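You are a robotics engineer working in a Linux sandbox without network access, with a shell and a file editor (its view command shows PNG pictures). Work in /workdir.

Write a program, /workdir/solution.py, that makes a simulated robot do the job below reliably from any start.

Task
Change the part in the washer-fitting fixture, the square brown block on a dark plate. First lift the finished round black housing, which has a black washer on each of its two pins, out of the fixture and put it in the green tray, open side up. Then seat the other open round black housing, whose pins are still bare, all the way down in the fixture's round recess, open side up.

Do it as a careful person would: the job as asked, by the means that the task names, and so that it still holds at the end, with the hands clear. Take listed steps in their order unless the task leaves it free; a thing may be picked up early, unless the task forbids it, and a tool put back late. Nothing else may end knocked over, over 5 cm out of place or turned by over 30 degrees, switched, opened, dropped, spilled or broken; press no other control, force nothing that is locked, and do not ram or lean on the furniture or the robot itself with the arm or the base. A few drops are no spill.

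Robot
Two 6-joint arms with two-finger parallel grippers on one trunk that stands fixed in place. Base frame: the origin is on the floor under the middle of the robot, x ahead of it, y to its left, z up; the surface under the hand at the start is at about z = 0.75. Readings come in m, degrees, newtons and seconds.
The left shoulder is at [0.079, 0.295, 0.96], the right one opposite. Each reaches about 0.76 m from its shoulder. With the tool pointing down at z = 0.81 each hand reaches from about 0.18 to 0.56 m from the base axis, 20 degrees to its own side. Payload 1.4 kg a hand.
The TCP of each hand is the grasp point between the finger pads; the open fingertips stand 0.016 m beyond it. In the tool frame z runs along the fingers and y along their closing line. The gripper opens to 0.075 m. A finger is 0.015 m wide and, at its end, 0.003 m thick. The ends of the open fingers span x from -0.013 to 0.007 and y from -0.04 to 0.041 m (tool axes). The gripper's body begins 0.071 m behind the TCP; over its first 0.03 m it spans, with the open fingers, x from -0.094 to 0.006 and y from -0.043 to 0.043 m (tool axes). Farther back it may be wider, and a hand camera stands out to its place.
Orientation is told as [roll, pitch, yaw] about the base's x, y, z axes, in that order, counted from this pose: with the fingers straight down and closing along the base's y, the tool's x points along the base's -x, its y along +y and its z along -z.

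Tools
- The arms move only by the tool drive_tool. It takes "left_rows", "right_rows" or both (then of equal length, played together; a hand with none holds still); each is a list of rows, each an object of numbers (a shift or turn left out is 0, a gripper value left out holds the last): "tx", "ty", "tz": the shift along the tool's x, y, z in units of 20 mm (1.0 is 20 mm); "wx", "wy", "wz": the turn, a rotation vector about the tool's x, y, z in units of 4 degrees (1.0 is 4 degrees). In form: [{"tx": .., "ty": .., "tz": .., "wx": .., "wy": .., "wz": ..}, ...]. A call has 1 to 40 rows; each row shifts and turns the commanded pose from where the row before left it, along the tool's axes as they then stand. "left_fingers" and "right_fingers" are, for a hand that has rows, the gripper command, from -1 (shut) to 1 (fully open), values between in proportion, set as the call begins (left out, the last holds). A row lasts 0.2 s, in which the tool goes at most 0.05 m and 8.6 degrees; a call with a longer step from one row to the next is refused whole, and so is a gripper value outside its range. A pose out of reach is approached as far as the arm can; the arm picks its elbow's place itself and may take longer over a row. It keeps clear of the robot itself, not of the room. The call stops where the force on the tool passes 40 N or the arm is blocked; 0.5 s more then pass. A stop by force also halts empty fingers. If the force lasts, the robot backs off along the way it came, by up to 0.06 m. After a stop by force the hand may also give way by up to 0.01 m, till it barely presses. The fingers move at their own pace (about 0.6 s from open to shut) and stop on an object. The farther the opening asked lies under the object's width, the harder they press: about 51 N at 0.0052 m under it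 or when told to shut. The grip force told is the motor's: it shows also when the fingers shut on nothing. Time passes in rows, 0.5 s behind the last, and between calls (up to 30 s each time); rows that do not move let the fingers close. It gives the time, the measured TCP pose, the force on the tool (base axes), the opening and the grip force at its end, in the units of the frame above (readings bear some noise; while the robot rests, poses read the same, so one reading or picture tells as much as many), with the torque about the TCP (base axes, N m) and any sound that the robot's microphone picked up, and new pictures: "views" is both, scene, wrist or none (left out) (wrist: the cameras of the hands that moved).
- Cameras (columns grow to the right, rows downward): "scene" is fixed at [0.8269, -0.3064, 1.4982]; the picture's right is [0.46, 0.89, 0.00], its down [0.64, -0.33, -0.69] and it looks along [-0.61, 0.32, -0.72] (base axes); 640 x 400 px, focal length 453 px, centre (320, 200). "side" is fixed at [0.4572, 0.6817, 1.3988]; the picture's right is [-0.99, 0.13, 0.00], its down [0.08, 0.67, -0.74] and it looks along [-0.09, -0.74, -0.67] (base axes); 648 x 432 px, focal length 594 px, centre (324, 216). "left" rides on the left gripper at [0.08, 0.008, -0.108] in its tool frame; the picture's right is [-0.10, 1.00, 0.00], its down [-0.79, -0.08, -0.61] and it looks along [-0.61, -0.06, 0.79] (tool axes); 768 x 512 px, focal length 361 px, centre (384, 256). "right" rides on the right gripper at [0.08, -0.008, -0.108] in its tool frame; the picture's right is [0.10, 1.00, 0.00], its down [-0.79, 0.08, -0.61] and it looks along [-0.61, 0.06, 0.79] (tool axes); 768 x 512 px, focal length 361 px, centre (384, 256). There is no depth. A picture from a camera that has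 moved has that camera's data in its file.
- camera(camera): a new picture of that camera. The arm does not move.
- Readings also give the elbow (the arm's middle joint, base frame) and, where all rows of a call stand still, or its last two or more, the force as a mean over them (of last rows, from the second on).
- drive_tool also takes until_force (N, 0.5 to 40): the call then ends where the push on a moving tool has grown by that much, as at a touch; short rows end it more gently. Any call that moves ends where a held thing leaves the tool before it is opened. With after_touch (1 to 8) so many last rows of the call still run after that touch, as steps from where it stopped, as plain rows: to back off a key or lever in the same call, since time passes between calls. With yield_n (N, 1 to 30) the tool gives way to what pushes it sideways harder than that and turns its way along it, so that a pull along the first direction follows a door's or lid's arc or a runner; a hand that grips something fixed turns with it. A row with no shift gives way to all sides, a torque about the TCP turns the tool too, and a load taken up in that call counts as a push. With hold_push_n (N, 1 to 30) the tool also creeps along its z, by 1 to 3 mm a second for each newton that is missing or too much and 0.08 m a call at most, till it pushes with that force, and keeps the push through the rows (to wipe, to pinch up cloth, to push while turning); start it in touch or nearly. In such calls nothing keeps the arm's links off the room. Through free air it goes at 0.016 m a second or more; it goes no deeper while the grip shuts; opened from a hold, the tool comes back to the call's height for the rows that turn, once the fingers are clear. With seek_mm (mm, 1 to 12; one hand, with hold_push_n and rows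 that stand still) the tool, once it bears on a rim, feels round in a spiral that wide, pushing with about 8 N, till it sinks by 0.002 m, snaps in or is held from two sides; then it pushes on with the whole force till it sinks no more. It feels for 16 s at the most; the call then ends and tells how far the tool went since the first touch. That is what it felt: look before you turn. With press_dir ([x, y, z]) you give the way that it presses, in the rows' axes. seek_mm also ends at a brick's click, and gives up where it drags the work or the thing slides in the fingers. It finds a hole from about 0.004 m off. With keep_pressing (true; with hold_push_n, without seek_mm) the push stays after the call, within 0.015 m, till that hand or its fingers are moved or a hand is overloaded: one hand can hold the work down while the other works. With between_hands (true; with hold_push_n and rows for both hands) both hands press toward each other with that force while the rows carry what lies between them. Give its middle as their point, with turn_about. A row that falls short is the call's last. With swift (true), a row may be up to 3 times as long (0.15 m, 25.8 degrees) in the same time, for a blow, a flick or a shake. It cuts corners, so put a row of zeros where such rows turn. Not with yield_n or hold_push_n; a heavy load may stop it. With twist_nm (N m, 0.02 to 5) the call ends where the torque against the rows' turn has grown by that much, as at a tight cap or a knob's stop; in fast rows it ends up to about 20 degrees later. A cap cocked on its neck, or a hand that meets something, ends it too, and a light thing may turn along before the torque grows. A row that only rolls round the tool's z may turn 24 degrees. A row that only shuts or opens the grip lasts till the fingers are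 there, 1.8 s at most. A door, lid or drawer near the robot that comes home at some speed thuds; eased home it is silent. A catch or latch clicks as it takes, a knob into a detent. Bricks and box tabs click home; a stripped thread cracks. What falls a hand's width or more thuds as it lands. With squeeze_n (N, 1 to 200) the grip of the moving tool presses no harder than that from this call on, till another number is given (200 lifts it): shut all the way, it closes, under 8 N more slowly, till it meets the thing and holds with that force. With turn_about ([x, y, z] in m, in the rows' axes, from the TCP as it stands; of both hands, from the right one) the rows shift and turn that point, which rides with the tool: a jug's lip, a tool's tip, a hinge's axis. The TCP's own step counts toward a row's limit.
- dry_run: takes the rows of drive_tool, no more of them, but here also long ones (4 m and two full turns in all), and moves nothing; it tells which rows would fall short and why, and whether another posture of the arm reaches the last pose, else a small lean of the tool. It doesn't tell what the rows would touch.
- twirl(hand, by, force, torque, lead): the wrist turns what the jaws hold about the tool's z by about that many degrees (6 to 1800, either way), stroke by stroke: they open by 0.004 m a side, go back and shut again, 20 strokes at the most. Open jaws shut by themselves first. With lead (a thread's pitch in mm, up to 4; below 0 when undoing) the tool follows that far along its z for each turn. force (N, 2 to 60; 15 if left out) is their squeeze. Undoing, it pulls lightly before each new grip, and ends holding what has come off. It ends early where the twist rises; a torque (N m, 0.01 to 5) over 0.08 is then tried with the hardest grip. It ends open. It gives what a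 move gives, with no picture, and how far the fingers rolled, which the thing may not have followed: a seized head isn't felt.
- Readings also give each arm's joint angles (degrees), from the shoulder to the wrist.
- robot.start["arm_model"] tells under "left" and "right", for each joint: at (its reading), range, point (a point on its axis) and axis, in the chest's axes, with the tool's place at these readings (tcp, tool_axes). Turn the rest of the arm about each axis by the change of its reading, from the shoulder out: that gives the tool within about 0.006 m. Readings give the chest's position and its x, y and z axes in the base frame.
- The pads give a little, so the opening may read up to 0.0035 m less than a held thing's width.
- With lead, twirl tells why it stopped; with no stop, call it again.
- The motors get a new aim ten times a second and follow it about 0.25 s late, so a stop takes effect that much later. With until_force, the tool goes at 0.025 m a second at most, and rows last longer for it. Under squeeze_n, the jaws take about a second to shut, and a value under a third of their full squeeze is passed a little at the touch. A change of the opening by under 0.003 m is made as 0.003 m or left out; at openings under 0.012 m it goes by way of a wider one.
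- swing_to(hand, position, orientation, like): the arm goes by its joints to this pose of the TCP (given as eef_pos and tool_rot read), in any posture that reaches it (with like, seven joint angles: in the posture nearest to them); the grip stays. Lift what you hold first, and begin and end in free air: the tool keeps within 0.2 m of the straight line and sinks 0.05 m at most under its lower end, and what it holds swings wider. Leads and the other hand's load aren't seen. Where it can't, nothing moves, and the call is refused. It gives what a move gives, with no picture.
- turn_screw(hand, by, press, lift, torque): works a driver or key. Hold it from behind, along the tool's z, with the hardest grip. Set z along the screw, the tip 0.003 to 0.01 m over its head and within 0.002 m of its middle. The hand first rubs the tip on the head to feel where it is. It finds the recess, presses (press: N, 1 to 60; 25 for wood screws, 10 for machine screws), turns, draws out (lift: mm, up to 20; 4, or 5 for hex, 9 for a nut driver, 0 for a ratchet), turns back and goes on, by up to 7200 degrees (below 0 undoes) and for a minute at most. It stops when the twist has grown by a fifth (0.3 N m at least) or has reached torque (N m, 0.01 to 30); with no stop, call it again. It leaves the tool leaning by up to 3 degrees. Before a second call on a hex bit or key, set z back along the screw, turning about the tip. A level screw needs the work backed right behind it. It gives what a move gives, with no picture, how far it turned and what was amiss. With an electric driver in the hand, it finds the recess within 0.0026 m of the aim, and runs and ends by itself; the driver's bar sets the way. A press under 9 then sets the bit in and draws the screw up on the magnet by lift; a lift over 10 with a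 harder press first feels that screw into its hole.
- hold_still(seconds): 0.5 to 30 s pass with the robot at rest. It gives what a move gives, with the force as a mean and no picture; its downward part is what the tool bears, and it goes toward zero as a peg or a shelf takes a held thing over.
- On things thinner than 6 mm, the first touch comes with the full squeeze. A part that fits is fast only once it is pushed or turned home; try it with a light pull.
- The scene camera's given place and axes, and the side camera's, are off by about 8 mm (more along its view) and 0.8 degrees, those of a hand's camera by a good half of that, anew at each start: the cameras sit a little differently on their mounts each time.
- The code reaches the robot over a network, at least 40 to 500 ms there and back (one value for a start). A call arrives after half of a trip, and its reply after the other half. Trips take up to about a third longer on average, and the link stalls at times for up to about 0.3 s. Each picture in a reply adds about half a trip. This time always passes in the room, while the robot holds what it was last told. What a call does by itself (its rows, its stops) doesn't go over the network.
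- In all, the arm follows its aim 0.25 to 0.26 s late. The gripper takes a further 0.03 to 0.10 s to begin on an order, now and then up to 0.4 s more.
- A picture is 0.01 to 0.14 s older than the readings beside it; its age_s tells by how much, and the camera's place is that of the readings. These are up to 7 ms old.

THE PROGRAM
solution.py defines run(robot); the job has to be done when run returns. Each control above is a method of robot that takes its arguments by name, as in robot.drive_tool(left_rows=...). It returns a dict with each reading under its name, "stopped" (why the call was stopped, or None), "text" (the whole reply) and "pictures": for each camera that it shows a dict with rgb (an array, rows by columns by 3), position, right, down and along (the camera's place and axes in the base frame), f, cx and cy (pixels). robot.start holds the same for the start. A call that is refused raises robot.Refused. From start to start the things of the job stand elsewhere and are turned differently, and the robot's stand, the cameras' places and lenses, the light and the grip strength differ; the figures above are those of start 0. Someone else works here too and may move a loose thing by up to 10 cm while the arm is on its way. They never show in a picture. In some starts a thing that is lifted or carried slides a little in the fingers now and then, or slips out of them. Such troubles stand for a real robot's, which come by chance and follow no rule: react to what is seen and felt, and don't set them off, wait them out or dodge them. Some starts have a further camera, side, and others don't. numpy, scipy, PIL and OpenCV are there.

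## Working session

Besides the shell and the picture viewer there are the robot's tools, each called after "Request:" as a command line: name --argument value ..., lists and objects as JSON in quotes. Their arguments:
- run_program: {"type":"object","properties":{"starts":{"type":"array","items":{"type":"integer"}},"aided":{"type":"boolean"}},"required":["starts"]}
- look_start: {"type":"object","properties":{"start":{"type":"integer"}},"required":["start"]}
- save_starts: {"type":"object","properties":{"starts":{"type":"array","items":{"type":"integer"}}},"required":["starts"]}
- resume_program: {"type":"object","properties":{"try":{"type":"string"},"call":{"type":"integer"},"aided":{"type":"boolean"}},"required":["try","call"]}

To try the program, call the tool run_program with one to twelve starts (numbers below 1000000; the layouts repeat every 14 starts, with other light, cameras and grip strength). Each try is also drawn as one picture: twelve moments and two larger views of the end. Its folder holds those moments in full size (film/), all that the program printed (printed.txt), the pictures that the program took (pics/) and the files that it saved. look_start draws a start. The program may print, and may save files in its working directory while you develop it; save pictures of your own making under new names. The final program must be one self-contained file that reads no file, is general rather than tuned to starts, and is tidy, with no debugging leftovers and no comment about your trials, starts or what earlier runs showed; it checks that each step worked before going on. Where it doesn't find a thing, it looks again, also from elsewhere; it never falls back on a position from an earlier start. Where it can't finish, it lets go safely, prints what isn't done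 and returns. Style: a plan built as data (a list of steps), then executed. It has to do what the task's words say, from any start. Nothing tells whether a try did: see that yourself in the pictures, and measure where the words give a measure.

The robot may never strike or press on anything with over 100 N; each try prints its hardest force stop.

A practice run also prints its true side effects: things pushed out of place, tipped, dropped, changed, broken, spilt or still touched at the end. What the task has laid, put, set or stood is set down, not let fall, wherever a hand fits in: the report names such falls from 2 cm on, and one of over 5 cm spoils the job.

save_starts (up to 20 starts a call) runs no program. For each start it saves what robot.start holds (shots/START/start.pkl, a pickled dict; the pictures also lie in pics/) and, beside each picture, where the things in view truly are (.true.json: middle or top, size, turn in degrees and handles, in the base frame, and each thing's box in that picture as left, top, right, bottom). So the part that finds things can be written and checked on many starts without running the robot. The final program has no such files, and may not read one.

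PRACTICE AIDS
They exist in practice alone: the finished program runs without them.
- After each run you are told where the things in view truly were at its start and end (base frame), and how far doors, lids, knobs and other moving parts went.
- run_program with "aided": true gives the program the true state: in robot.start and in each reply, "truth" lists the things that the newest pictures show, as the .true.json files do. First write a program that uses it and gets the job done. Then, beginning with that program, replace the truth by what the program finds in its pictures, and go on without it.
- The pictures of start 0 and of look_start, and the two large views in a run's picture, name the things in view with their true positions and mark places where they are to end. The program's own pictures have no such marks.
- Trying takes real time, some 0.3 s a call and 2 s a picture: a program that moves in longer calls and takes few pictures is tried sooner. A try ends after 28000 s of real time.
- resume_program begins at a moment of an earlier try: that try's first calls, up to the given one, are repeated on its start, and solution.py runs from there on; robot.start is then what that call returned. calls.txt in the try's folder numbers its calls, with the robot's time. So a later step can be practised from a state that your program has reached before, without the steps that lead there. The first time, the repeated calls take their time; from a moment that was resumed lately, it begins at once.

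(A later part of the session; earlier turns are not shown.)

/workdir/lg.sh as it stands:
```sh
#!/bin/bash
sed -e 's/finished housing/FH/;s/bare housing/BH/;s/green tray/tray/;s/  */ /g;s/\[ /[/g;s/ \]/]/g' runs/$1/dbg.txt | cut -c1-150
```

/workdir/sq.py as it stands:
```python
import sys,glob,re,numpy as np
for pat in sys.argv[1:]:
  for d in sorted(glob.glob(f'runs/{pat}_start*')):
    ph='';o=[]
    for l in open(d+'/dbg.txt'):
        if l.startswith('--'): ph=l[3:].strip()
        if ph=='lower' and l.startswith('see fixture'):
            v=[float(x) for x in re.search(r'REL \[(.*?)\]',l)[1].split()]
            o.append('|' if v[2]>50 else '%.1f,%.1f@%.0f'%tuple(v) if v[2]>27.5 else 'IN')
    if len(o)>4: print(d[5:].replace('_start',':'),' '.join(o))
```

```bash
cd /workdir && ls && python3 sq.py 017 | cut -c1-400 && python3 sm.py 017 | cut -c1-250
```

```text
ba.py
ba2.py
ba3.py
ba4.py
crop.py
dv.py
ed.py
hviews.pkl
jl.py
jl2.py
jo.py
lg.sh
mk.sh
mont.py
pics
runs
sf.py
shots
show.py
sm.py
solution.py
sq.py
src
start0
t1.py
t10.py
t11.py
t12.py
t13.py
t2.py
t20.py
t21.py
t22.py
t23.py
t24.py
t25.py
t3.py
t4.py
t5.py
t6.py
t7.py
t8.py
t9.py
tr.py
v
017:202 | -4.8,2.5@37 -3.8,0.7@41 -0.9,0.4@41 IN
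017:203 | -2.5,-0.0@39 -0.8,2.8@40 -2.2,0.5@41 IN
017:204 -4.6,4.0@47 -4.1,2.4@37 0.3,4.4@38 -4.2,0.9@38 -1.6,0.6@37 IN
017:205 | -2.7,0.0@37 -2.3,-0.1@41 -2.2,0.1@41 8.6,-6.7@38 | -3.8,1.3@38 -4.2,2.0@37 -4.2,2.9@39 -1.7,0.9@40 IN
017:207 | -2.1,1.7@37 -5.1,1.8@37 -2.8,0.3@40 -2.6,2.6@38 IN
017:210 | -3.9,3.2@35 | -0.9,2.0@40 -3.9,2.1@38 -0.8,1.7@42 -0.3,0.8@42 8.5,-5.3@37 | -3.0,1.6@38 | IN | -0.9,1.4@42 -4.8,0.6@35 | | -5.3,4.4@39 -2.6,0.5@39 -2.0,0.3@40 -4.3,-0.1@33 | IN | -6.3,3.6@36 -5.4,2.9@39 -5.4,2.9@40 -5.5,3.0@40 -5.4,2.9@38 | -5.5,0.6@40 -5.3,1.0@39 -5.3,1.0@40 -5.4,1.2@40 -5.2,1.3@38 | -3.0,1.0@41 -2.4,0.2@40 -2.3,0.1@41 -2.3,-0.2@41 -1.6,-0.7@38 -1.0,-0.9@38 -0.9,-1.1@38
017:211 | -6.4,1.5@37 -4.1,4.4@38 -1.5,-1.4@41 -4.3,2.0@37 IN
start200  bar0.77 cal0.80 fin0.76 fix0.62 gre0.74 w [3.6, 3.6, 3.6] | F n5 phi-40 pit-6 dz0 dp0 B n6 phi29 pit-9 dz107 dp17 | {} 1
start201  bar0.79 cal0.78 fin0.77 fix0.84 gre0.62 w [3.4, 3.8] | F n5 phi-45 pit-13 dz0 dp0 B n5 phi-31 pit-20 dz0 dp0 | {} 0
start202  bar0.76 cal0.80 fin0.76 fix0.94 gre0.67 w [3.7, 3.7] | F n5 phi-47 pit-11 dz4 dp4 B n6 phi97 pit-4 dz1 dp0 | {} 0
start203  bar0.79 cal0.84 fin0.76 fix0.88 gre0.76 w [3.7, 4.2] | F n5 phi-41 pit-5 dz0 dp0 B n6 phi-41 pit5 dz0 dp3 | {} 0
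start204  bar0.82 cal0.80 fin0.77 fix0.87 gre0.61 w [3.6, 3.3, 3.7] | F n7 phi-44 pit-13 dz99 dp11 B n7 phi76 pit-18 dz5 dp3 | {} 1
start205  bar0.81 cal0.80 fin0.76 fix0.86 gre0.68 w [3.5, 4.2] | F n5 phi-45 pit-12 dz0 dp0 B n12 phi-39 pit4 dz0 dp0 | {} 0
start206  bar0.74 cal0.80 fin0.77 fix0.76 gre0.75 w [3.5, 3.5] | F n5 phi-48 pit-11 dz0 dp0 B n4 phi-37 pit-4 dz1 dp0 | {} 0
start207  bar0.81 cal0.77 fin0.80 fix0.96 gre0.72 w [3.5, 3.7] | F n5 phi-46 pit-12 dz2 dp4 B n7 phi-34 pit-12 dz2 dp0 | {} 0
start208  bar0.76 cal0.81 fin0.72 fix0.80 gre0.68 w [3.4, 3.6] | F n5 phi-47 pit-11 dz1 dp0 B n4 phi-35 pit-13 dz0 dp0 | {} 0
start209  bar0.81 cal0.80 fin0.71 fix0.89 gre0.55 w [3.8, 4.2] | F n5 phi-48 pit-11 dz0 dp0 B n5 phi95 pit5 dz0 dp0 | {} 0
start210  bar0.79 cal0.78 fin0.79 fix0.17 gre0.74 w [3.6, 3.4, 3.6, 3.6, 3.6, 3.4, 3.4, 3.4, 3.6] | F n5 phi-39 pit-6 dz0 dp0 B n153 phi98 pit-4 dz115 dp28 | {'Blow': 12} 9
start211  bar0.79 cal0.82 fin0.69 fix0.84 gre0.68 w [3.6, 3.6] | F n5 phi-46 pit-12 dz11 dp1 B n7 phi-45 pit-13 dz0 dp2 | {} 0
```

```bash
cd /workdir && cat src/job.py
```

```text
# ---------------------------------------------------------------- finding the things

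SURVEY_SPOTS = [(0.35, 0.25), (0.45, 0.05), (0.5, 0.3), (0.3, 0.42)]  # for the left hand, mirrored for the right


class Thing:
    def __init__(self, name, model, colour, rests_at=BENCH):
        self.name, self.model, self.colour = name, model, colour
        self.rests_at = rests_at  # its height, for as long as it is known to stand level
        self.pose = None

    def is_found(self):
        return self.pose is not None

    def at_rest(self):
        return Pose(np.r_[self.pose.p[:2], self.rests_at], rot(self.pose.yaw() * UP))

    def sight_near(self, place, picture):
        if self.model is HOUSING:
            return picture.fit_housing(Pose(place + 12 * MM * UP), doubt(20, 15, 3 if self.rests_at else 8, 0))
        guess = Pose(place, self.at_rest().R) if self.is_found() else Pose(place)
        return picture.fit(self.model.edges, guess, doubt(20, 8, 3, 30))


class Cell:
    """The robot and what it knows of the things on the bench."""

    def __init__(self, robot):
        self.robot = robot
        readings = dict(robot.start)
        self.arms = [Arm(robot, side, readings) for side in ("left", "right")]
        self.finished = Thing("finished housing", HOUSING, is_dark, BENCH + FIXTURE.SEAT)
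        self.bare = Thing("bare housing", HOUSING, is_dark, BENCH)
        self.fixture = Thing("fixture", FIXTURE, is_dark)
        self.tray = Thing("green tray", TRAY, is_green)

    def make_way_for(self, arm):
        for other in self.arms:
            if other is not arm:
                other.park()

    def hands_are_clear(self):
        return all(arm.is_parked() for arm in self.arms)

    def pictures(self):
        """New pictures from ever more viewpoints."""
        for name in ("scene", "side"):
            if name in self.robot.start["pictures"]:
                yield Picture(self.robot.camera(camera=name)["pictures"][name])
        for arm in self.arms:
            yield arm.picture()
        if any(arm.holds() for arm in self.arms):
            return
        for x, y in SURVEY_SPOTS:
            for arm, sign in zip(self.arms, (1, -1)):
                self.make_way_for(arm)
                arm.look_at(np.array([x, sign * y, BENCH]), 0.22)
                yield arm.picture()

    def find(self, thing):
        if not any(self.find_in(picture, thing) for picture in self.pictures()):
            raise Trouble(f"the {thing.name} isn't to be seen")

    def find_in(self, picture, thing):
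        sightings = []
        for place in picture.spots(thing.colour):
            if all(distance(Pose(place), each.pose) > 0.1 for each in sightings):
                score, pose = thing.sight_near(place, picture)
                if score > GOOD_FIT:
                    sightings.append(Sighting(score, picture.at_height(pose, thing.rests_at or BENCH)))
                    dbg('find', thing.name, '%.2f' % score, sightings[-1].pose.p / MM, 'tilt %.1f' % (pose.tilt() / DEG))  # DEV
        for _, pose in sorted(sightings, key=lambda each: -each.score):
            if thing.model is not HOUSING or self.is_that_housing(picture, pose, thing):
                thing.pose = pose
                return True
        return False

    def is_that_housing(self, picture, pose, housing):
        """The finished housing is the one first seen in the fixture; from then on each is followed."""
        other = self.bare if housing is self.finished else self.finished
        if other.is_found():
            return distance(pose, other.pose) > (distance(pose, housing.pose) if housing.is_found() else 0.11)
        picture = picture.without(pose(HOUSING.hull))
        guesses = [pose @ Pose(-FIXTURE.SEAT * UP, rot(turn * DEG * UP)) for turn in range(0, 360, 30)]
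        score, fixture = best_of(picture.fit(FIXTURE.edges, each, doubt(2, 4, 1, 12), 0.4) for each in guesses)
        dbg('fixture under it %.2f' % score, fixture.p / MM, 'yaw %.1f' % (fixture.yaw() / DEG))  # DEV
        if score > GOOD_FIT:
            self.fixture.pose = fixture
        return score > GOOD_FIT


# ---------------------------------------------------------------- moving a housing

WALL_SPOTS = {94: 0, -40: 1, 84: 5, 104: 5}  # bearings clear of the ribs, lugs and dome: how much less liked
PITCHES = {-12: 0, -20: 3, -4: 4, -28: 12, 6: 14}
WALL_LEAN = 24 * DEG
WIDEST_WALL = 5.5 * MM
RIM_RADIUS, RIM_HEIGHT, FOOT_RADIUS = 58 * MM, 34 * MM, 39 * MM
MOST_SLIDE = 8 * MM  # a housing that hangs lower in the fingers is gripped anew before it is carried
ASTRIDE = 21 * MM  # the opening with which the fingers pass over the wall
CLEARANCE = 27 * MM  # of a carried housing over its holder


def wall_grip(bearing, way_round, pitch):
    """The tool in the housing's frame, its fingers astride the flaring wall."""
    bearing -= way_round * (1.7 - 0.28 * pitch)  # the fingers stand out to one side of the TCP
    lean = rot(heading((bearing + 90) * DEG) * WALL_LEAN)
    return Pose(RIM_RADIUS * heading(bearing * DEG) + RIM_HEIGHT * UP,
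                lean @ tool_axes((bearing + 90 * way_round) * DEG, pitch * DEG))


class Transfer:
    """Takes one housing to one holder, steering by what the hand's camera shows."""

    def __init__(self, cell, housing, holder):
        self.cell, self.housing, self.holder = cell, housing, holder
        self.arm = None
        self.holder_is_measured = False
        self.spot, self.failed_spots = None, []
        self.grip = None  # the tool in the housing's frame
        self.end_yaw = None
        self.taken_from = None  # the housing's former pose, for as long as the fingers are on it

    def actions(self):
        return [self.choose_grip, self.reach, self.take, self.lift, self.carry, self.lower, self.let_go]

    def see_housing(self, spread):
        score, pose = self.arm.picture().fit_housing(self.housing.pose, spread)
        dbg('see', self.housing.name, '%.2f' % score, (pose.p - self.housing.pose.p) / MM, 'z %.1f tilt %.1f' % (pose.p[2] / MM - 750, pose.tilt() / DEG), show_grip(pose.inverse() @ self.arm.pose()), true_of(self))  # DEV
        note(self.arm, 'h', pose, score)  # DEV
        if score > GOOD_FIT:
            self.housing.pose = pose
        return score > GOOD_FIT

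    def see_holder(self, guess, spread):
        picture = self.arm.picture().without(self.housing.pose(HOUSING.hull))
        score, pose = picture.fit(self.holder.model.edges, guess, spread, least_seen=0.2)
        dbg('see', self.holder.name, '%.2f' % score, (pose.p - guess.p) / MM, 'tilt %.1f' % (pose.tilt() / DEG), 'REL', rot(pose.yaw() * UP) @ (pose.inverse() @ self.housing.pose).p / MM, '%.1f' % ((pose.inverse() @ self.housing.pose).tilt() / DEG), true_of(self))  # DEV
        note(self.arm, self.holder.name[0], pose, score)  # DEV
        note(self.arm, 'guess', guess, spread)  # DEV
        if score > self.holder.model.CLOSE_FIT:
            self.holder.pose = pose
        return score > self.holder.model.CLOSE_FIT

    def learn_from(self, thing):
        if thing.rests_at:
            thing.pose = self.arm.learn_from(thing.pose, thing.rests_at)

    def look_closely(self, thing, see):
        for _ in range(3):
            self.cell.make_way_for(self.arm)
            self.arm.look_at(np.r_[thing.pose.p[:2], BENCH + 15 * MM])
            if see():
                return self.learn_from(thing)
            if not self.cell.find_in(self.arm.picture(), thing):
                self.cell.find(thing)
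        raise Trouble(f"the {thing.name} can't be made out from close by")

    def measure_holder(self):
        ends = self.housing.pose, self.holder.pose
        self.arm = min(self.cell.arms, key=lambda arm: max(distance(arm.parking, end) for end in ends))
        self.look_closely(self.holder, lambda: self.see_holder(self.holder.at_rest(), doubt(20, 12, 4, 5)))
        self.holder_is_measured = True

    def in_holder(self):
        """The housing's pose, counted from its seat in the holder."""
        return (self.holder.pose.inverse() @ self.housing.pose).shifted(-self.holder.model.SEAT * UP)

    def over_seat(self, height):
        """The housing's pose when it hangs level at a height over its seat."""
        turn = rot((self.end_yaw - self.holder.pose.yaw()) * UP)
        return self.holder.pose @ Pose((self.holder.model.SEAT + height) * UP, turn)

    def is_done(self):
        """Looks at the housing from close by: does it sit flat in its holder?"""
        housing, holder = self.housing, self.holder
        if not self.holder_is_measured:
            self.measure_holder()
        self.look_closely(housing, lambda: self.see_housing(doubt(20, 15, 4 if housing.rests_at else 10, 0)))
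        under = Pose(housing.pose.p - holder.model.SEAT * UP, holder.pose.R)
        if distance(under, holder.pose) > 0.12 or not self.see_holder(under, doubt(8, 6, 3, 4)):
            return False
        off = self.in_holder()
        return np.hypot(*off.p[:2]) < holder.model.PLAY and off.p[2] < 2 * holder.model.AIM and off.tilt() < 3 * DEG

    def strain(self, tools):
        """A cost that grows as the joints run out of room at, and a little over, each tool pose; 1 at their end."""
        rooms = np.minimum(self.arm.room(tools), self.arm.room([each.shifted(80 * MM * UP) for each in tools]))
        return np.exp(-rooms / (6 * DEG))

    def best_end_yaw(self, grip):
        """How the housing had best be turned in the holder with this grip, and at what cost."""
        begin, end = self.housing.pose, self.holder.pose
        twists = np.arange(-120, 121, 10)
        yaws = begin.yaw() + self.arm.bearing(end.p) - self.arm.bearing(begin.p) + twists * DEG
        off_corner = np.cos(2 * (yaws + np.arctan2(grip.p[1], grip.p[0]) - end.yaw())) ** 2  # the camera needs one
        costs = (60 * self.strain([Pose(end.p, rot(yaw * UP)) @ grip for yaw in yaws])
                 + 12 * off_corner + 0.1 * np.abs(twists))
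        return yaws[costs.argmin()], costs.min()

    def choose_grip(self):
        """Picks a spot on the wall with room for the fingers and the joints, if possible on the robot's side."""
        def cost(choice):
            bearing, _, pitch = choice
            housing, grip = self.housing.pose, wall_grip(*choice)
            outward = housing.R @ heading(bearing * DEG)
            outer_finger = self.cell.tray.pose.inverse()(housing(grip.p) + ASTRIDE / 2 * outward)
            return (WALL_SPOTS[bearing] + PITCHES[pitch] + 25 * max(0, outward[0]) ** 2
                    + 20 * sum(abs(bearing - each) < 25 for each in self.failed_spots)
                    + 80 * np.exp(-(TRAY.gap_to_wall(outer_finger) / (10 * MM)) ** 2)
                    + 60 * self.strain([housing @ grip])[0] + self.best_end_yaw(grip)[1])

        choice = min(itertools.product(WALL_SPOTS, (1, -1), PITCHES), key=cost)
        self.spot, self.grip = choice[0], wall_grip(*choice)
        self.end_yaw = self.best_end_yaw(self.grip)[0]  # DEV
        dbg('GRIP', show_grip(self.grip), 'room %.0f %.0f' % tuple(-6 * np.log(self.strain([self.housing.pose @ self.grip, Pose(self.holder.pose.p, rot(self.end_yaw * UP)) @ self.grip]))))  # DEV
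        if self.strain([self.housing.pose @ self.grip])[0] > 1:
            raise Trouble(f"the {self.housing.name} is out of reach")

    def follow_housing(self, spread):
        before = self.housing.pose
        if not self.see_housing(spread) or distance(before, self.housing.pose) > 3 * spread[0]:
            raise Trouble(f"the {self.housing.name} is no longer where it was")

    def steer_to(self, tool, tolerance):
        """Brings the hand to a pose in the housing's frame, within a tolerance along the tool's axes."""
        for _ in range(3):
            self.arm.settle(self.housing.pose @ tool, 2 * MM)
            self.follow_housing(doubt(5, 4, 2, 0))
            if np.all(np.abs(self.arm.pose().inverse()(self.housing.pose(tool.p))) < MM * np.array(tolerance)):
                return
        raise Trouble(f"the fingers don't get astride the wall of the {self.housing.name}")

    def reach(self):
        short = self.grip @ Pose([0, 0, -30 * MM])
        self.arm.move((self.housing.pose @ short).shifted(35 * MM * UP), 25 * MM, ASTRIDE)
        self.follow_housing(doubt(14, 8, 4, 0))
        self.learn_from(self.housing)
        self.steer_to(short, (5, 3, 6))
        self.housing.rests_at, self.taken_from = None, self.housing.pose
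        self.steer_to(self.grip, (6, 3.5, 3))

    def take(self):
        self.arm.set_fingers(0)
        if not self.arm.holds() or self.arm.reading("grip_width") > WIDEST_WALL:
            raise Trouble(f"the fingers didn't shut on just the wall of the {self.housing.name}")

    def check_hold(self):
        """Measures anew how the housing lies in the fingers, as it may slide."""
        self.housing.pose = self.arm.pose() @ self.grip.inverse()
        if not (self.arm.holds() and (self.see_housing(doubt(2, 2, 2, 0)) or self.see_housing(doubt(6, 10, 10, 0)))):
            raise Trouble(f"the {self.housing.name} has slipped")
        self.grip = self.housing.pose.inverse() @ self.arm.pose()

    def carrying_height(self):
        return BENCH + self.holder.model.TOP + CLEARANCE

    def lift(self):
        rise = max(self.carrying_height() - self.housing.pose.p[2], CLEARANCE)
        self.arm.settle(self.arm.pose().shifted(rise * UP), 4 * MM)
        self.check_hold()
        if self.grip.p[2] > RIM_HEIGHT + MOST_SLIDE:
            raise Trouble(f"the {self.housing.name} has slid to the fingertips")

    def carry(self):
        self.end_yaw, _ = self.best_end_yaw(self.grip)
        over = Pose(np.r_[self.holder.pose.p[:2], self.carrying_height()], rot(self.end_yaw * UP))
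        self.arm.move(over @ self.grip, 18 * MM)

    def measure(self, sideways):
        self.check_hold()
        return self.see_holder(self.holder.at_rest(), doubt(sideways, 2.5, 0.7, 0.3 * sideways))

    def line_up(self):
        """Brings the housing's foot just over the holder's opening; tells whether the holder was in view."""
        model = self.holder.model
        short = -1.3 * MM * heading(self.arm.bearing(self.holder.pose.p))  # the arm gives way outward as it bears down
        for look in range(5):
            if not self.measure(3 if look else 12):
                return False
            goal = self.over_seat(model.TOP - model.SEAT + 4 * MM).shifted(short)
            off = self.housing.pose.p - goal.p
            if look and np.hypot(*off[:2]) < model.AIM and off[2] < 5 * MM:
                break
            self.arm.settle(goal @ self.grip, model.AIM)
        return True

    def sink(self):
        """Lets the housing down until its foot stands on the seat."""
        for _ in range(4):
            self.arm.move(self.over_seat(max(-2 * MM, self.in_holder().p[2] - 28 * MM)) @ self.grip, 4 * MM)
            if not self.measure(3):
                return False
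            off = self.in_holder()
            if np.hypot(*off.p[:2]) > self.holder.model.PLAY or off.tilt() > 6 * DEG:
                return False
            if off.p[2] - FOOT_RADIUS * off.tilt() < 1.5 * MM:
                return True
        return False

    def lower(self):
        for _ in range(4):
            self.holder_is_measured = self.line_up()
            if self.holder_is_measured and self.sink():
                return
            self.arm.settle(self.arm.pose().shifted((self.carrying_height() - self.housing.pose.p[2]) * UP), 5 * MM)
            if not self.holder_is_measured:
                self.cell.find(self.holder)
                self.carry()
        raise Trouble(f"the {self.housing.name} doesn't go down into the {self.holder.name}")

    def let_go(self):
        self.arm.relax()
        self.arm.set_fingers(17 * MM)
        self.taken_from = None
        self.arm.move(self.arm.pose() @ Pose([0, 0, -35 * MM]))

    def put_back(self):
        arm, home = self.arm, self.taken_from @ self.grip
        if distance(arm.pose(), home) > 10 * MM:
            for pose in (arm.pose() @ self.grip.inverse(), self.taken_from):
                arm.settle(Pose(np.r_[pose.p[:2], self.carrying_height()], pose.R) @ self.grip, 4 * MM, 18 * MM)
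            with suppress(Trouble):  # a stop on the way down means that it stands
                arm.settle(home, 4 * MM)

    def recover(self):
        """Frees the hand after a failed attempt; a housing that it still holds is set down where it was taken."""
        if self.taken_from is None:
            return
        self.failed_spots.append(self.spot)
        if self.arm.holds():
            self.put_back()
        last = self.arm.pose() @ self.grip.inverse()
        self.housing.pose = Pose(np.r_[last.p[:2], BENCH + 12 * MM], last.R)
        self.let_go()


# ---------------------------------------------------------------- the plan

Step = namedtuple("Step", "goal is_done actions recover", defaults=[lambda: None])
ATTEMPTS = 9


def make_plan(cell):
    unload = Transfer(cell, cell.finished, cell.tray)
    load = Transfer(cell, cell.bare, cell.fixture)
    return [
        Step("find the finished housing in the fixture", cell.finished.is_found, [partial(cell.find, cell.finished)]),
        Step("find the green tray", cell.tray.is_found, [partial(cell.find, cell.tray)]),
        Step("find the bare housing", cell.bare.is_found, [partial(cell.find, cell.bare)]),
        Step("look at the tray from close by", lambda: unload.holder_is_measured, [unload.measure_holder]),
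        Step("put the finished housing in the green tray", unload.is_done, unload.actions(), unload.recover),
        Step("look at the empty fixture from close by", lambda: load.holder_is_measured, [load.measure_holder]),
        Step("seat the bare housing in the fixture", load.is_done, load.actions(), load.recover),
        Step("take the hands clear", cell.hands_are_clear, [arm.park for arm in cell.arms]),
    ]


def carry_out(step, robot):
    """Repeats a step's actions until its check passes, and tells whether it did."""
    for attempts_left in range(ATTEMPTS, -1, -1):
        try:
            step.recover()
            if step.is_done():
                return True
            for action in step.actions if attempts_left else []:
                dbg('--', getattr(action, '__name__', 'find'))  # DEV
                action()
        except (Trouble, robot.Refused) as trouble:
            print(f"Trying to {step.goal}: {trouble}.")
            dbg('TROUBLE', trouble)  # DEV
    return False


def run(robot):
    cell = Cell(robot)
    plan = make_plan(cell)
    for index, step in enumerate(plan):
        if not carry_out(step, robot):
            print("Not done: " + "; ".join(each.goal for each in plan[index:-1] or [step]) + ".")
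            carry_out(plan[-1], robot)
            return
    print("The part is changed.")
```

```bash
cd /workdir && ./lg.sh 017_start210 | cut -c1-190 | grep -v "^ *drive\|^#" | head -150
```

```text
-- find
find FH 0.74 [504.8 99.4 775.] tilt 1.6
find FH 0.73 [326.1 252.7 775.] tilt 1.1
fixture under it 0.87 [510.2 99.4 744.] yaw 179.5
-- find
find tray 0.82 [333.3 -170.6 750.] tilt 1.5
-- find
find BH 0.74 [491.1 130.8 750.] tilt 1.6
find BH 0.74 [491.4 130.4 750.] tilt 1.4
find BH 0.74 [306.4 289.2 750.] tilt 1.2
find BH 0.74 [491.3 130.6 750.] tilt 1.5
-- measure_holder
 #4 l t 20.8 [278.2 338.8 972.1] [0.2, -10.1, 10.0] F [3.3, 0.0, 1.7] w 0.075 0.0 
 #5 r t 23.1 [303.5 -184.6 895.1] [-0.2, -10.0, 25.1] F [4.0, 2.4, 0.7] w 0.075 0.1 
calibrate 0.78 [-0.6 -0.8 0.3] [0.3 -0.6 -0.1]
see tray 0.86 [13.2 -13.4 1.5] tilt 1.3 REL [158.3 283.9 17.8] 0.4 
 learn [0.7 0.5 -3.2] chi 0.2 [-0. 0.1 0.2 -0. 1.2 -0.] [0.1 0. -0.]
 #7 r t 27.5 [451.4 56.2 896.2] [1.4, -20.4, 41.8] F [-11.1, -9.4, -3.9] w 0.075 0.1 
calibrate 0.88 [-0.6 -0.9 0.4] [0.4 -0.5 0.]
see FH 0.85 [14. -28.9 2.] z 27.0 tilt 0.8 r 66.5 z 117.6 phi -76 lean -0.4 pitch -19.3 
 learn [1. -1.7 -0.9] chi 1.5 [-0. 0.3 0.1 0.4 1.1 0.1] [0.1 -0.7 -0.3]
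-- choose_grip
GRIP r 58.0 z 34.0 phi -43 lean 24.0 pitch -4.0 room 42 22
-- reach
 #9 r t 32.4 [467.4 22.8 873.4] [25.1, -2.7, -43.1] F [5.8, 2.8, -0.8] w 0.0207 0.0 
see FH 0.80 [1. -1.3 0.7] z 25.8 tilt 0.4 r 69.8 z 93.0 phi -46 lean 23.7 pitch -4.1 
 learn [0.4 0. -0.9] chi 0.5 [-0. 0.3 0.2 0.5 1.3 -0.] [0.1 0. -0.5]
 #11 r t 34.9 [469.6 21. 840.8] [25.2, -2.8, -44.2] F [3.2, 2.9, 1.2] w 0.0207 0.1 
see FH 0.84 [-0.5 0.9 -0.7] z 24.4 tilt 0.2 r 70.1 z 61.2 phi -43 lean 23.8 pitch -4.1 
 #13 r t 37.2 [479.3 30.2 814.3] [25.4, -2.9, -43.8] F [-3.0, -2.1, 0.8] w 0.0207 0.0 
see FH 0.83 [-2.1 1.9 -1.] z 23.3 tilt 0.3 r 57.0 z 35.7 phi -40 lean 23.9 pitch -4.1 
-- take
 #15 r t 39.5 [478.3 30.3 814.2] [25.4, -3.0, -43.1] F [-2.9, -1.9, 1.9] w 0.0036 51.0 
-- lift
 #16 r t 41.6 [474. 26.4 849.8] [24.0, -2.5, -43.2] F [0.0, -0.5, -4.2] w 0.0036 51.0 
 #17 r t 42.7 [476.8 28.5 856.3] [24.9, -3.0, -43.2] F [-0.4, -0.1, -3.3] w 0.0036 50.7 
see FH 0.87 [0.4 1.3 -0.3] z 66.1 tilt 2.4 r 58.9 z 34.9 phi -39 lean 23.4 pitch -6.9 
-- carry
 #19 r t 48.0 [359.2 -247. 854.7] [23.9, -7.7, 8.2] F [5.0, -0.2, -2.7] w 0.0036 50.5 
-- lower
see FH 0.84 [0. -0.2 -0.3] z 65.6 tilt 0.9 r 58.9 z 35.0 phi -39 lean 23.6 pitch -7.1 
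see tray 0.78 [-4.3 -1.9 -1.8] tilt 0.2 REL [3.9 0.3 67.4] 0.9 
 #21 r t 51.0 [354.8 -248.4 828.7] [24.7, -7.4, 8.1] F [1.4, -0.6, 1.2] w 0.0036 51.6 
see FH 0.85 [0.1 -0.1 -0.] z 40.5 tilt 0.2 r 58.9 z 35.0 phi -39 lean 23.7 pitch -7.0 
see tray 0.74 [-1.1 0.3 -0.5] tilt 0.3 REL [0.4 -0.6 40.9] 0.5 
 #23 r t 54.7 [354.6 -249.5 797.9] [25.0, -7.4, 8.1] F [-0.5, 1.9, 1.8] w 0.0036 50.6 
see FH 0.83 [0.1 0. -0.3] z 9.7 tilt 0.2 r 59.1 z 35.0 phi -39 lean 24.0 pitch -7.0 
see tray 0.80 [-0.6 -0.5 -1.2] tilt 0.2 REL [0.4 -1.2 10.9] 0.2 
 #25 r t 57.5 [353.1 -247.9 788.6] [25.4, -7.5, 8.5] F [-0.7, 0.6, 3.4] w 0.0036 50.9 
see FH 0.84 [0.1 0. -0.1] z 0.7 tilt 0.2 r 59.2 z 35.1 phi -39 lean 24.0 pitch -7.0 
see tray 0.83 [-0.4 1. -1.5] tilt 0.3 REL [-1.1 -0.3 2.2] 0.2 
-- let_go
 #27 r t 59.8 [353.2 -248. 788.8] [25.4, -7.5, 8.5] F [-1.1, 0.7, 1.5] w 0.0036 50.3 
 #28 r t 61.3 [353.2 -248. 788.8] [25.4, -7.5, 8.5] F [0.4, 0.2, 0.0] w 0.0165 0.1 
 #29 r t 63.2 [352. -262. 820.4] [25.3, -7.2, 8.4] F [-0.3, -0.1, -1.7] w 0.0165 0.0 
 #30 r t 64.9 [350.3 -262.7 885.8] [25.3, -7.3, 8.4] F [-0.3, 0.1, -2.2] w 0.0165 0.0 
 #31 r t 66.7 [308.2 -197.5 898.7] [1.3, -11.4, 21.2] F [4.8, 2.2, 0.3] w 0.075 0.1 
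calibrate 0.83 [-0.6 -0.9 0.3] [0.4 -0.6 0.]
see FH 0.79 [2.8 0.1 3.9] z 4.7 tilt 0.4 r 37.9 z 141.7 phi -122 lean -0.3 pitch -10.8 
see tray 0.87 [2.6 -0.2 -0.3] tilt 0.4 REL [-2.6 0.2 4.3] 0.1 
-- measure_holder
 #33 r t 70.7 [280. -335.8 972.5] [1.0, -11.2, -9.7] F [-0.1, 1.4, -3.6] w 0.075 0.0 
 #34 l t 74.5 [475.5 110.4 895.9] [-0.2, -9.9, -24.4] F [-11.3, 4.7, -2.6] w 0.075 0.0 
calibrate 0.92 [2.7 -1. -0.9] [-0. 0. -0.2]
see fixture 0.74 [3.2 -22.3 -4.2] tilt 5.0 REL [-207.1 212.1 -2.2] 6.0 
 learn [-2.1 10.8 6.3] chi 2.5 [0. -0.1 -0.5 -2.2 4.1 -0.1] [0.7 0.2 0.1]
 #36 l t 78.7 [292.9 276.4 897.1] [-3.8, 2.8, -2.5] F [5.1, -1.8, 0.7] w 0.075 0.0 
calibrate 0.91 [2.7 -1. -1.1] [0.1 0. -0.1]
see BH 0.87 [27.2 -10.4 0.7] z 0.7 tilt 4.0 r 37.2 z 144.3 phi 130 lean 3.2 pitch -2.1 
 learn [0.4 4.6 -9.] chi 37.0 [0. -0.1 -0.4 -3.5 1.8 -2.1] [0.3 1.5 -3.3]
-- choose_grip
GRIP r 58.0 z 34.0 phi 94 lean 24.0 pitch 6.0 room 14 45
-- reach
 #38 l t 81.7 [303.5 320.7 854.5] [-24.3, 11.0, 23.6] F [-1.3, -1.7, 1.1] w 0.021 0.0 
see BH 0.86 [24.1 20.4 -2.4] z -1.8 tilt 1.1 r 68.7 z 99.0 phi 119 lean 23.8 pitch 6.3 
 learn [-0.9 1.7 -2.3] chi 3.5 [0. -0.2 -0.4 -3.5 1.3 -2.7] [-0.2 0.5 -1.1]
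 #40 l t 84.6 [330. 340.2 816.8] [-24.7, 10.5, 21.6] F [-1.6, -2.5, 1.4] w 0.021 0.0 
see BH 0.86 [11.7 11.1 -0.7] z -1.1 tilt 0.4 r 65.8 z 61.8 phi 105 lean 23.9 pitch 5.8 
TROUBLE the BH is no longer where it was
 #42 l t 87.1 [331.1 340.6 886.2] [-24.7, 9.7, 21.1] F [-0.1, -0.6, -2.7] w 0.021 0.0 
 #43 l t 89.0 [325.5 291.5 893.5] [-1.4, -6.2, 2.0] F [5.5, 1.0, 1.1] w 0.075 0.1 
calibrate 0.89 [2.7 -1. -1.] [-0. 0.1 -0.2]
see BH 0.89 [3.9 2.8 1.5] z 0.4 tilt 1.3 r 39.4 z 144.6 phi 160 lean 1.1 pitch -10.8 
 learn [0.2 1.1 -3.2] chi 5.7 [0. -0.2 -0.3 -3.8 0.7 -2.2] [0.2 0.4 -1.6]
-- choose_grip
GRIP r 58.0 z 34.0 phi 97 lean 24.0 pitch -4.0 room 15 41
-- reach
 #45 l t 91.8 [335.2 347.1 847.7] [-23.6, 2.0, 28.3] F [1.9, 1.1, 1.0] w 0.0213 0.1 
see BH 0.88 [-2.1 -0.8 -1.2] z -0.8 tilt 0.4 r 70.4 z 96.1 phi 98 lean 23.3 pitch -3.3 
 learn [-0.4 -0.4 -0.8] chi 0.5 [0. -0.2 -0.3 -3.7 0.6 -2.1] [-0.2 -0.2 -0.4]
 #47 l t 94.3 [334.5 346.5 812.6] [-24.6, 1.6, 28.4] F [-1.1, -0.8, 2.7] w 0.0213 0.1 
see BH 0.86 [0.3 0.5 -1.] z -1.4 tilt 0.2 r 69.7 z 62.1 phi 99 lean 24.0 pitch -3.7 
 #49 l t 96.7 [339. 338.4 782.9] [-24.4, 1.5, 28.2] F [-2.0, -0.8, 2.2] w 0.0213 0.0 
 #50 l t 97.5 [343.8 337. 784.7] [-24.4, 1.2, 28.4] F [3.5, 3.4, -2.5] w 0.0213 0.0 
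 #51 l t 98.4 [341.7 338.5 784.] [-24.5, 1.2, 28.4] F [3.1, 0.8, -1.5] w 0.0213 0.0 
see BH 0.81 [0.5 0.1 -0.6] z -2.0 tilt 0.4 r 58.8 z 34.5 phi 96 lean 24.0 pitch -4.0 
-- take
 #53 l t 100.9 [340. 337.8 783.8] [-24.5, 1.2, 28.4] F [1.9, 0.3, 0.3] w 0.0034 51.1 
-- lift
 #54 l t 103.5 [339.7 338.7 846.5] [-24.1, 1.2, 28.3] F [0.5, -0.3, -2.7] w 0.0034 50.8 
see BH 0.84 [1.5 0.3 0.2] z 60.9 tilt 0.3 r 58.3 z 33.9 phi 98 lean 24.0 pitch -4.3 
-- carry
 #56 l t 108.2 [483. 134. 838.6] [-20.2, -0.2, 45.0] F [-8.7, 1.4, -0.8] w 0.0034 51.8 
-- lower
see BH 0.85 [0.3 -0.4 -0.3] z 59.3 tilt 0.6 r 58.6 z 34.4 phi 98 lean 23.7 pitch -4.6 
see fixture 0.80 [0.4 -22.3 0.] tilt 0.1 REL [-1.5 22.6 59.3] 0.7 
 #58 l t 110.9 [479.2 113.7 815.4] [-19.6, -0.7, 45.2] F [2.6, 0.7, 0.4] w 0.0034 51.1 
 #59 l t 111.8 [480.3 114.7 815.5] [-19.8, -0.6, 45.5] F [-0.7, 0.7, -1.8] w 0.0034 51.0 
 #60 l t 112.7 [480.1 113.4 816.2] [-19.9, -0.6, 45.4] F [4.0, -1.1, -2.1] w 0.0034 51.3 
see BH 0.85 [0. 0. -0.] z 37.0 tilt 0.6 r 58.6 z 34.5 phi 98 lean 23.7 pitch -4.7 
see fixture 0.53 [-0.3 -1.7 2.] tilt 0.1 REL [-3.9 3.2 35.] 0.6 
 #62 l t 115.2 [478.7 114.1 842.1] [-19.5, -0.7, 45.2] F [0.1, -0.4, -3.1] w 0.0034 51.3 
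find fixture 0.77 [512.4 91. 750.] tilt 3.1
 #64 l t 127.0 [451.8 136.5 838.9] [-19.9, -0.8, 46.4] F [6.2, -1.8, -1.3] w 0.0034 50.9 
see BH 0.85 [-0. -0. -0.] z 59.5 tilt 0.6 r 58.6 z 34.5 phi 98 lean 23.8 pitch -4.7 
see fixture 0.72 [27.9 -22.9 1.1] tilt 0.2 REL [-31. 26. 58.3] 0.7 
 #66 l t 130.0 [477.2 113.5 816.3] [-19.3, -1.3, 46.4] F [-4.5, 2.0, -0.3] w 0.0034 51.0 
 #67 l t 130.9 [479.5 113.1 817.6] [-19.8, -1.2, 46.4] F [-7.5, 1.5, -1.3] w 0.0034 51.0 
 #68 l t 131.7 [482.5 112.6 819.6] [-20.5, -1.4, 46.5] F [-1.4, -0.2, -2.3] w 0.0034 50.6 
see BH 0.86 [0. 0. -0.] z 41.4 tilt 0.4 r 58.6 z 34.5 phi 98 lean 23.8 pitch -4.7 
see fixture 0.72 [0.9 -0.7 1.5] tilt 0.1 REL [-0.9 2. 39.9] 0.3 
 #70 l t 133.5 [480.8 111.2 820.2] [-20.1, -1.0, 46.3] F [-7.1, 1.8, 0.2] w 0.0034 50.9 
 #71 l t 134.4 [484.8 111.8 822.6] [-20.4, -1.1, 46.5] F [-3.3, -0.2, 0.3] w 0.0034 50.9 
 #72 l t 135.2 [479.7 112.8 818.] [-19.8, -0.8, 46.4] F [3.5, -1.5, -1.2] w 0.0034 50.7 
see BH 0.85 [0.1 -0. 0.] z 38.9 tilt 0.7 r 58.7 z 34.5 phi 98 lean 23.7 pitch -4.7 
see fixture 0.62 [-0.3 -0. 1.4] tilt 0.2 REL [-3.9 2.1 37.5] 0.6 
 #74 l t 137.0 [480.4 111.7 817.9] [-20.0, -1.1, 46.6] F [-3.8, 1.7, -3.0] w 0.0034 51.1 
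 #75 l t 137.9 [480.1 113.4 818.4] [-19.9, -1.1, 46.5] F [1.5, -0.1, -5.1] w 0.0034 51.6 
 #76 l t 138.8 [482.6 112. 822.3] [-20.1, -1.1, 46.5] F [5.3, -0.5, -1.9] w 0.0034 50.6 
see BH 0.85 [0.1 -0. -0.] z 43.6 tilt 0.3 r 58.7 z 34.5 phi 98 lean 23.7 pitch -4.7 
see fixture 0.67 [0.2 -0.4 1.6] tilt 0.2 REL [-0.8 1.7 42.] 0.3 
 #78 l t 140.7 [477.9 112.3 818.4] [-19.6, -0.9, 46.3] F [3.5, -0.2, 0.4] w 0.0034 50.7 
 #79 l t 141.6 [480.5 111.1 820.1] [-20.0, -1.1, 46.3] F [-3.1, 1.3, -0.1] w 0.0034 51.5 
 #80 l t 142.5 [482.8 111.1 821.5] [-20.5, -1.3, 46.4] F [1.5, -0.8, -2.0] w 0.0034 51.1 
see BH 0.86 [0.1 -0. -0.] z 43.3 tilt 0.3 r 58.7 z 34.5 phi 98 lean 23.7 pitch -4.7 
see fixture 0.70 [-0.1 -0.2 1.4] tilt 0.1 REL [-0.3 0.8 41.9] 0.2 
 #82 l t 145.2 [490.1 106.3 812.1] [-22.8, -1.8, 46.4] F [-1.5, 0.8, 5.1] w 0.0034 51.1 
see BH 0.86 [0.1 -0.1 0.2] z 37.0 tilt 2.7 r 58.7 z 34.6 phi 98 lean 23.5 pitch -4.7 
see fixture 0.73 [-0.5 0.4 -0.3] tilt 0.4 REL [8.5 -5.3 37.3] 2.8 
 #84 l t 147.7 [483.7 108.7 832.5] [-21.2, -0.9, 46.4] F [0.0, 0.5, -3.2] w 0.0034 51.3 
 #85 l t 148.8 [489. 107.8 837.3] [-22.3, -1.6, 46.6] F [0.4, 0.2, -3.2] w 0.0034 50.9 
see BH 0.85 [0. 0. -0.] z 61.6 tilt 2.1 r 58.7 z 34.6 phi 98 lean 23.5 pitch -4.7 
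see fixture 0.66 [1.3 0.1 1.7] tilt 0.3 REL [5.9 -3.5 59.9] 2.2 
 #87 l t 151.0 [481. 110.8 817.3] [-19.6, -1.5, 46.5] F [0.5, 1.0, 1.8] w 0.0034 50.9 
 #88 l t 151.9 [481.7 112.8 817.8] [-19.7, -1.4, 46.7] F [4.3, -1.9, -2.5] w 0.0034 51.4 
 #89 l t 152.8 [480.8 112.7 818.6] [-19.4, -1.2, 46.4] F [-0.5, -0.2, -3.2] w 0.0034 51.1 
see BH 0.85 [0.1 0. 0.] z 39.2 tilt 0.8 r 58.7 z 34.6 phi 98 lean 23.5 pitch -4.7 
see fixture 0.55 [-0.6 0.5 1.5] tilt 0.1 REL [-3. 1.6 37.6] 0.7 
 #91 l t 155.5 [476.9 114.7 841.1] [-18.7, -0.7, 46.5] F [-5.2, 0.5, -2.5] w 0.0034 50.6 
 #92 l t 156.4 [480.5 113. 843.1] [-19.3, -1.5, 46.2] F [-5.3, 2.1, -1.5] w 0.0034 50.5 
```

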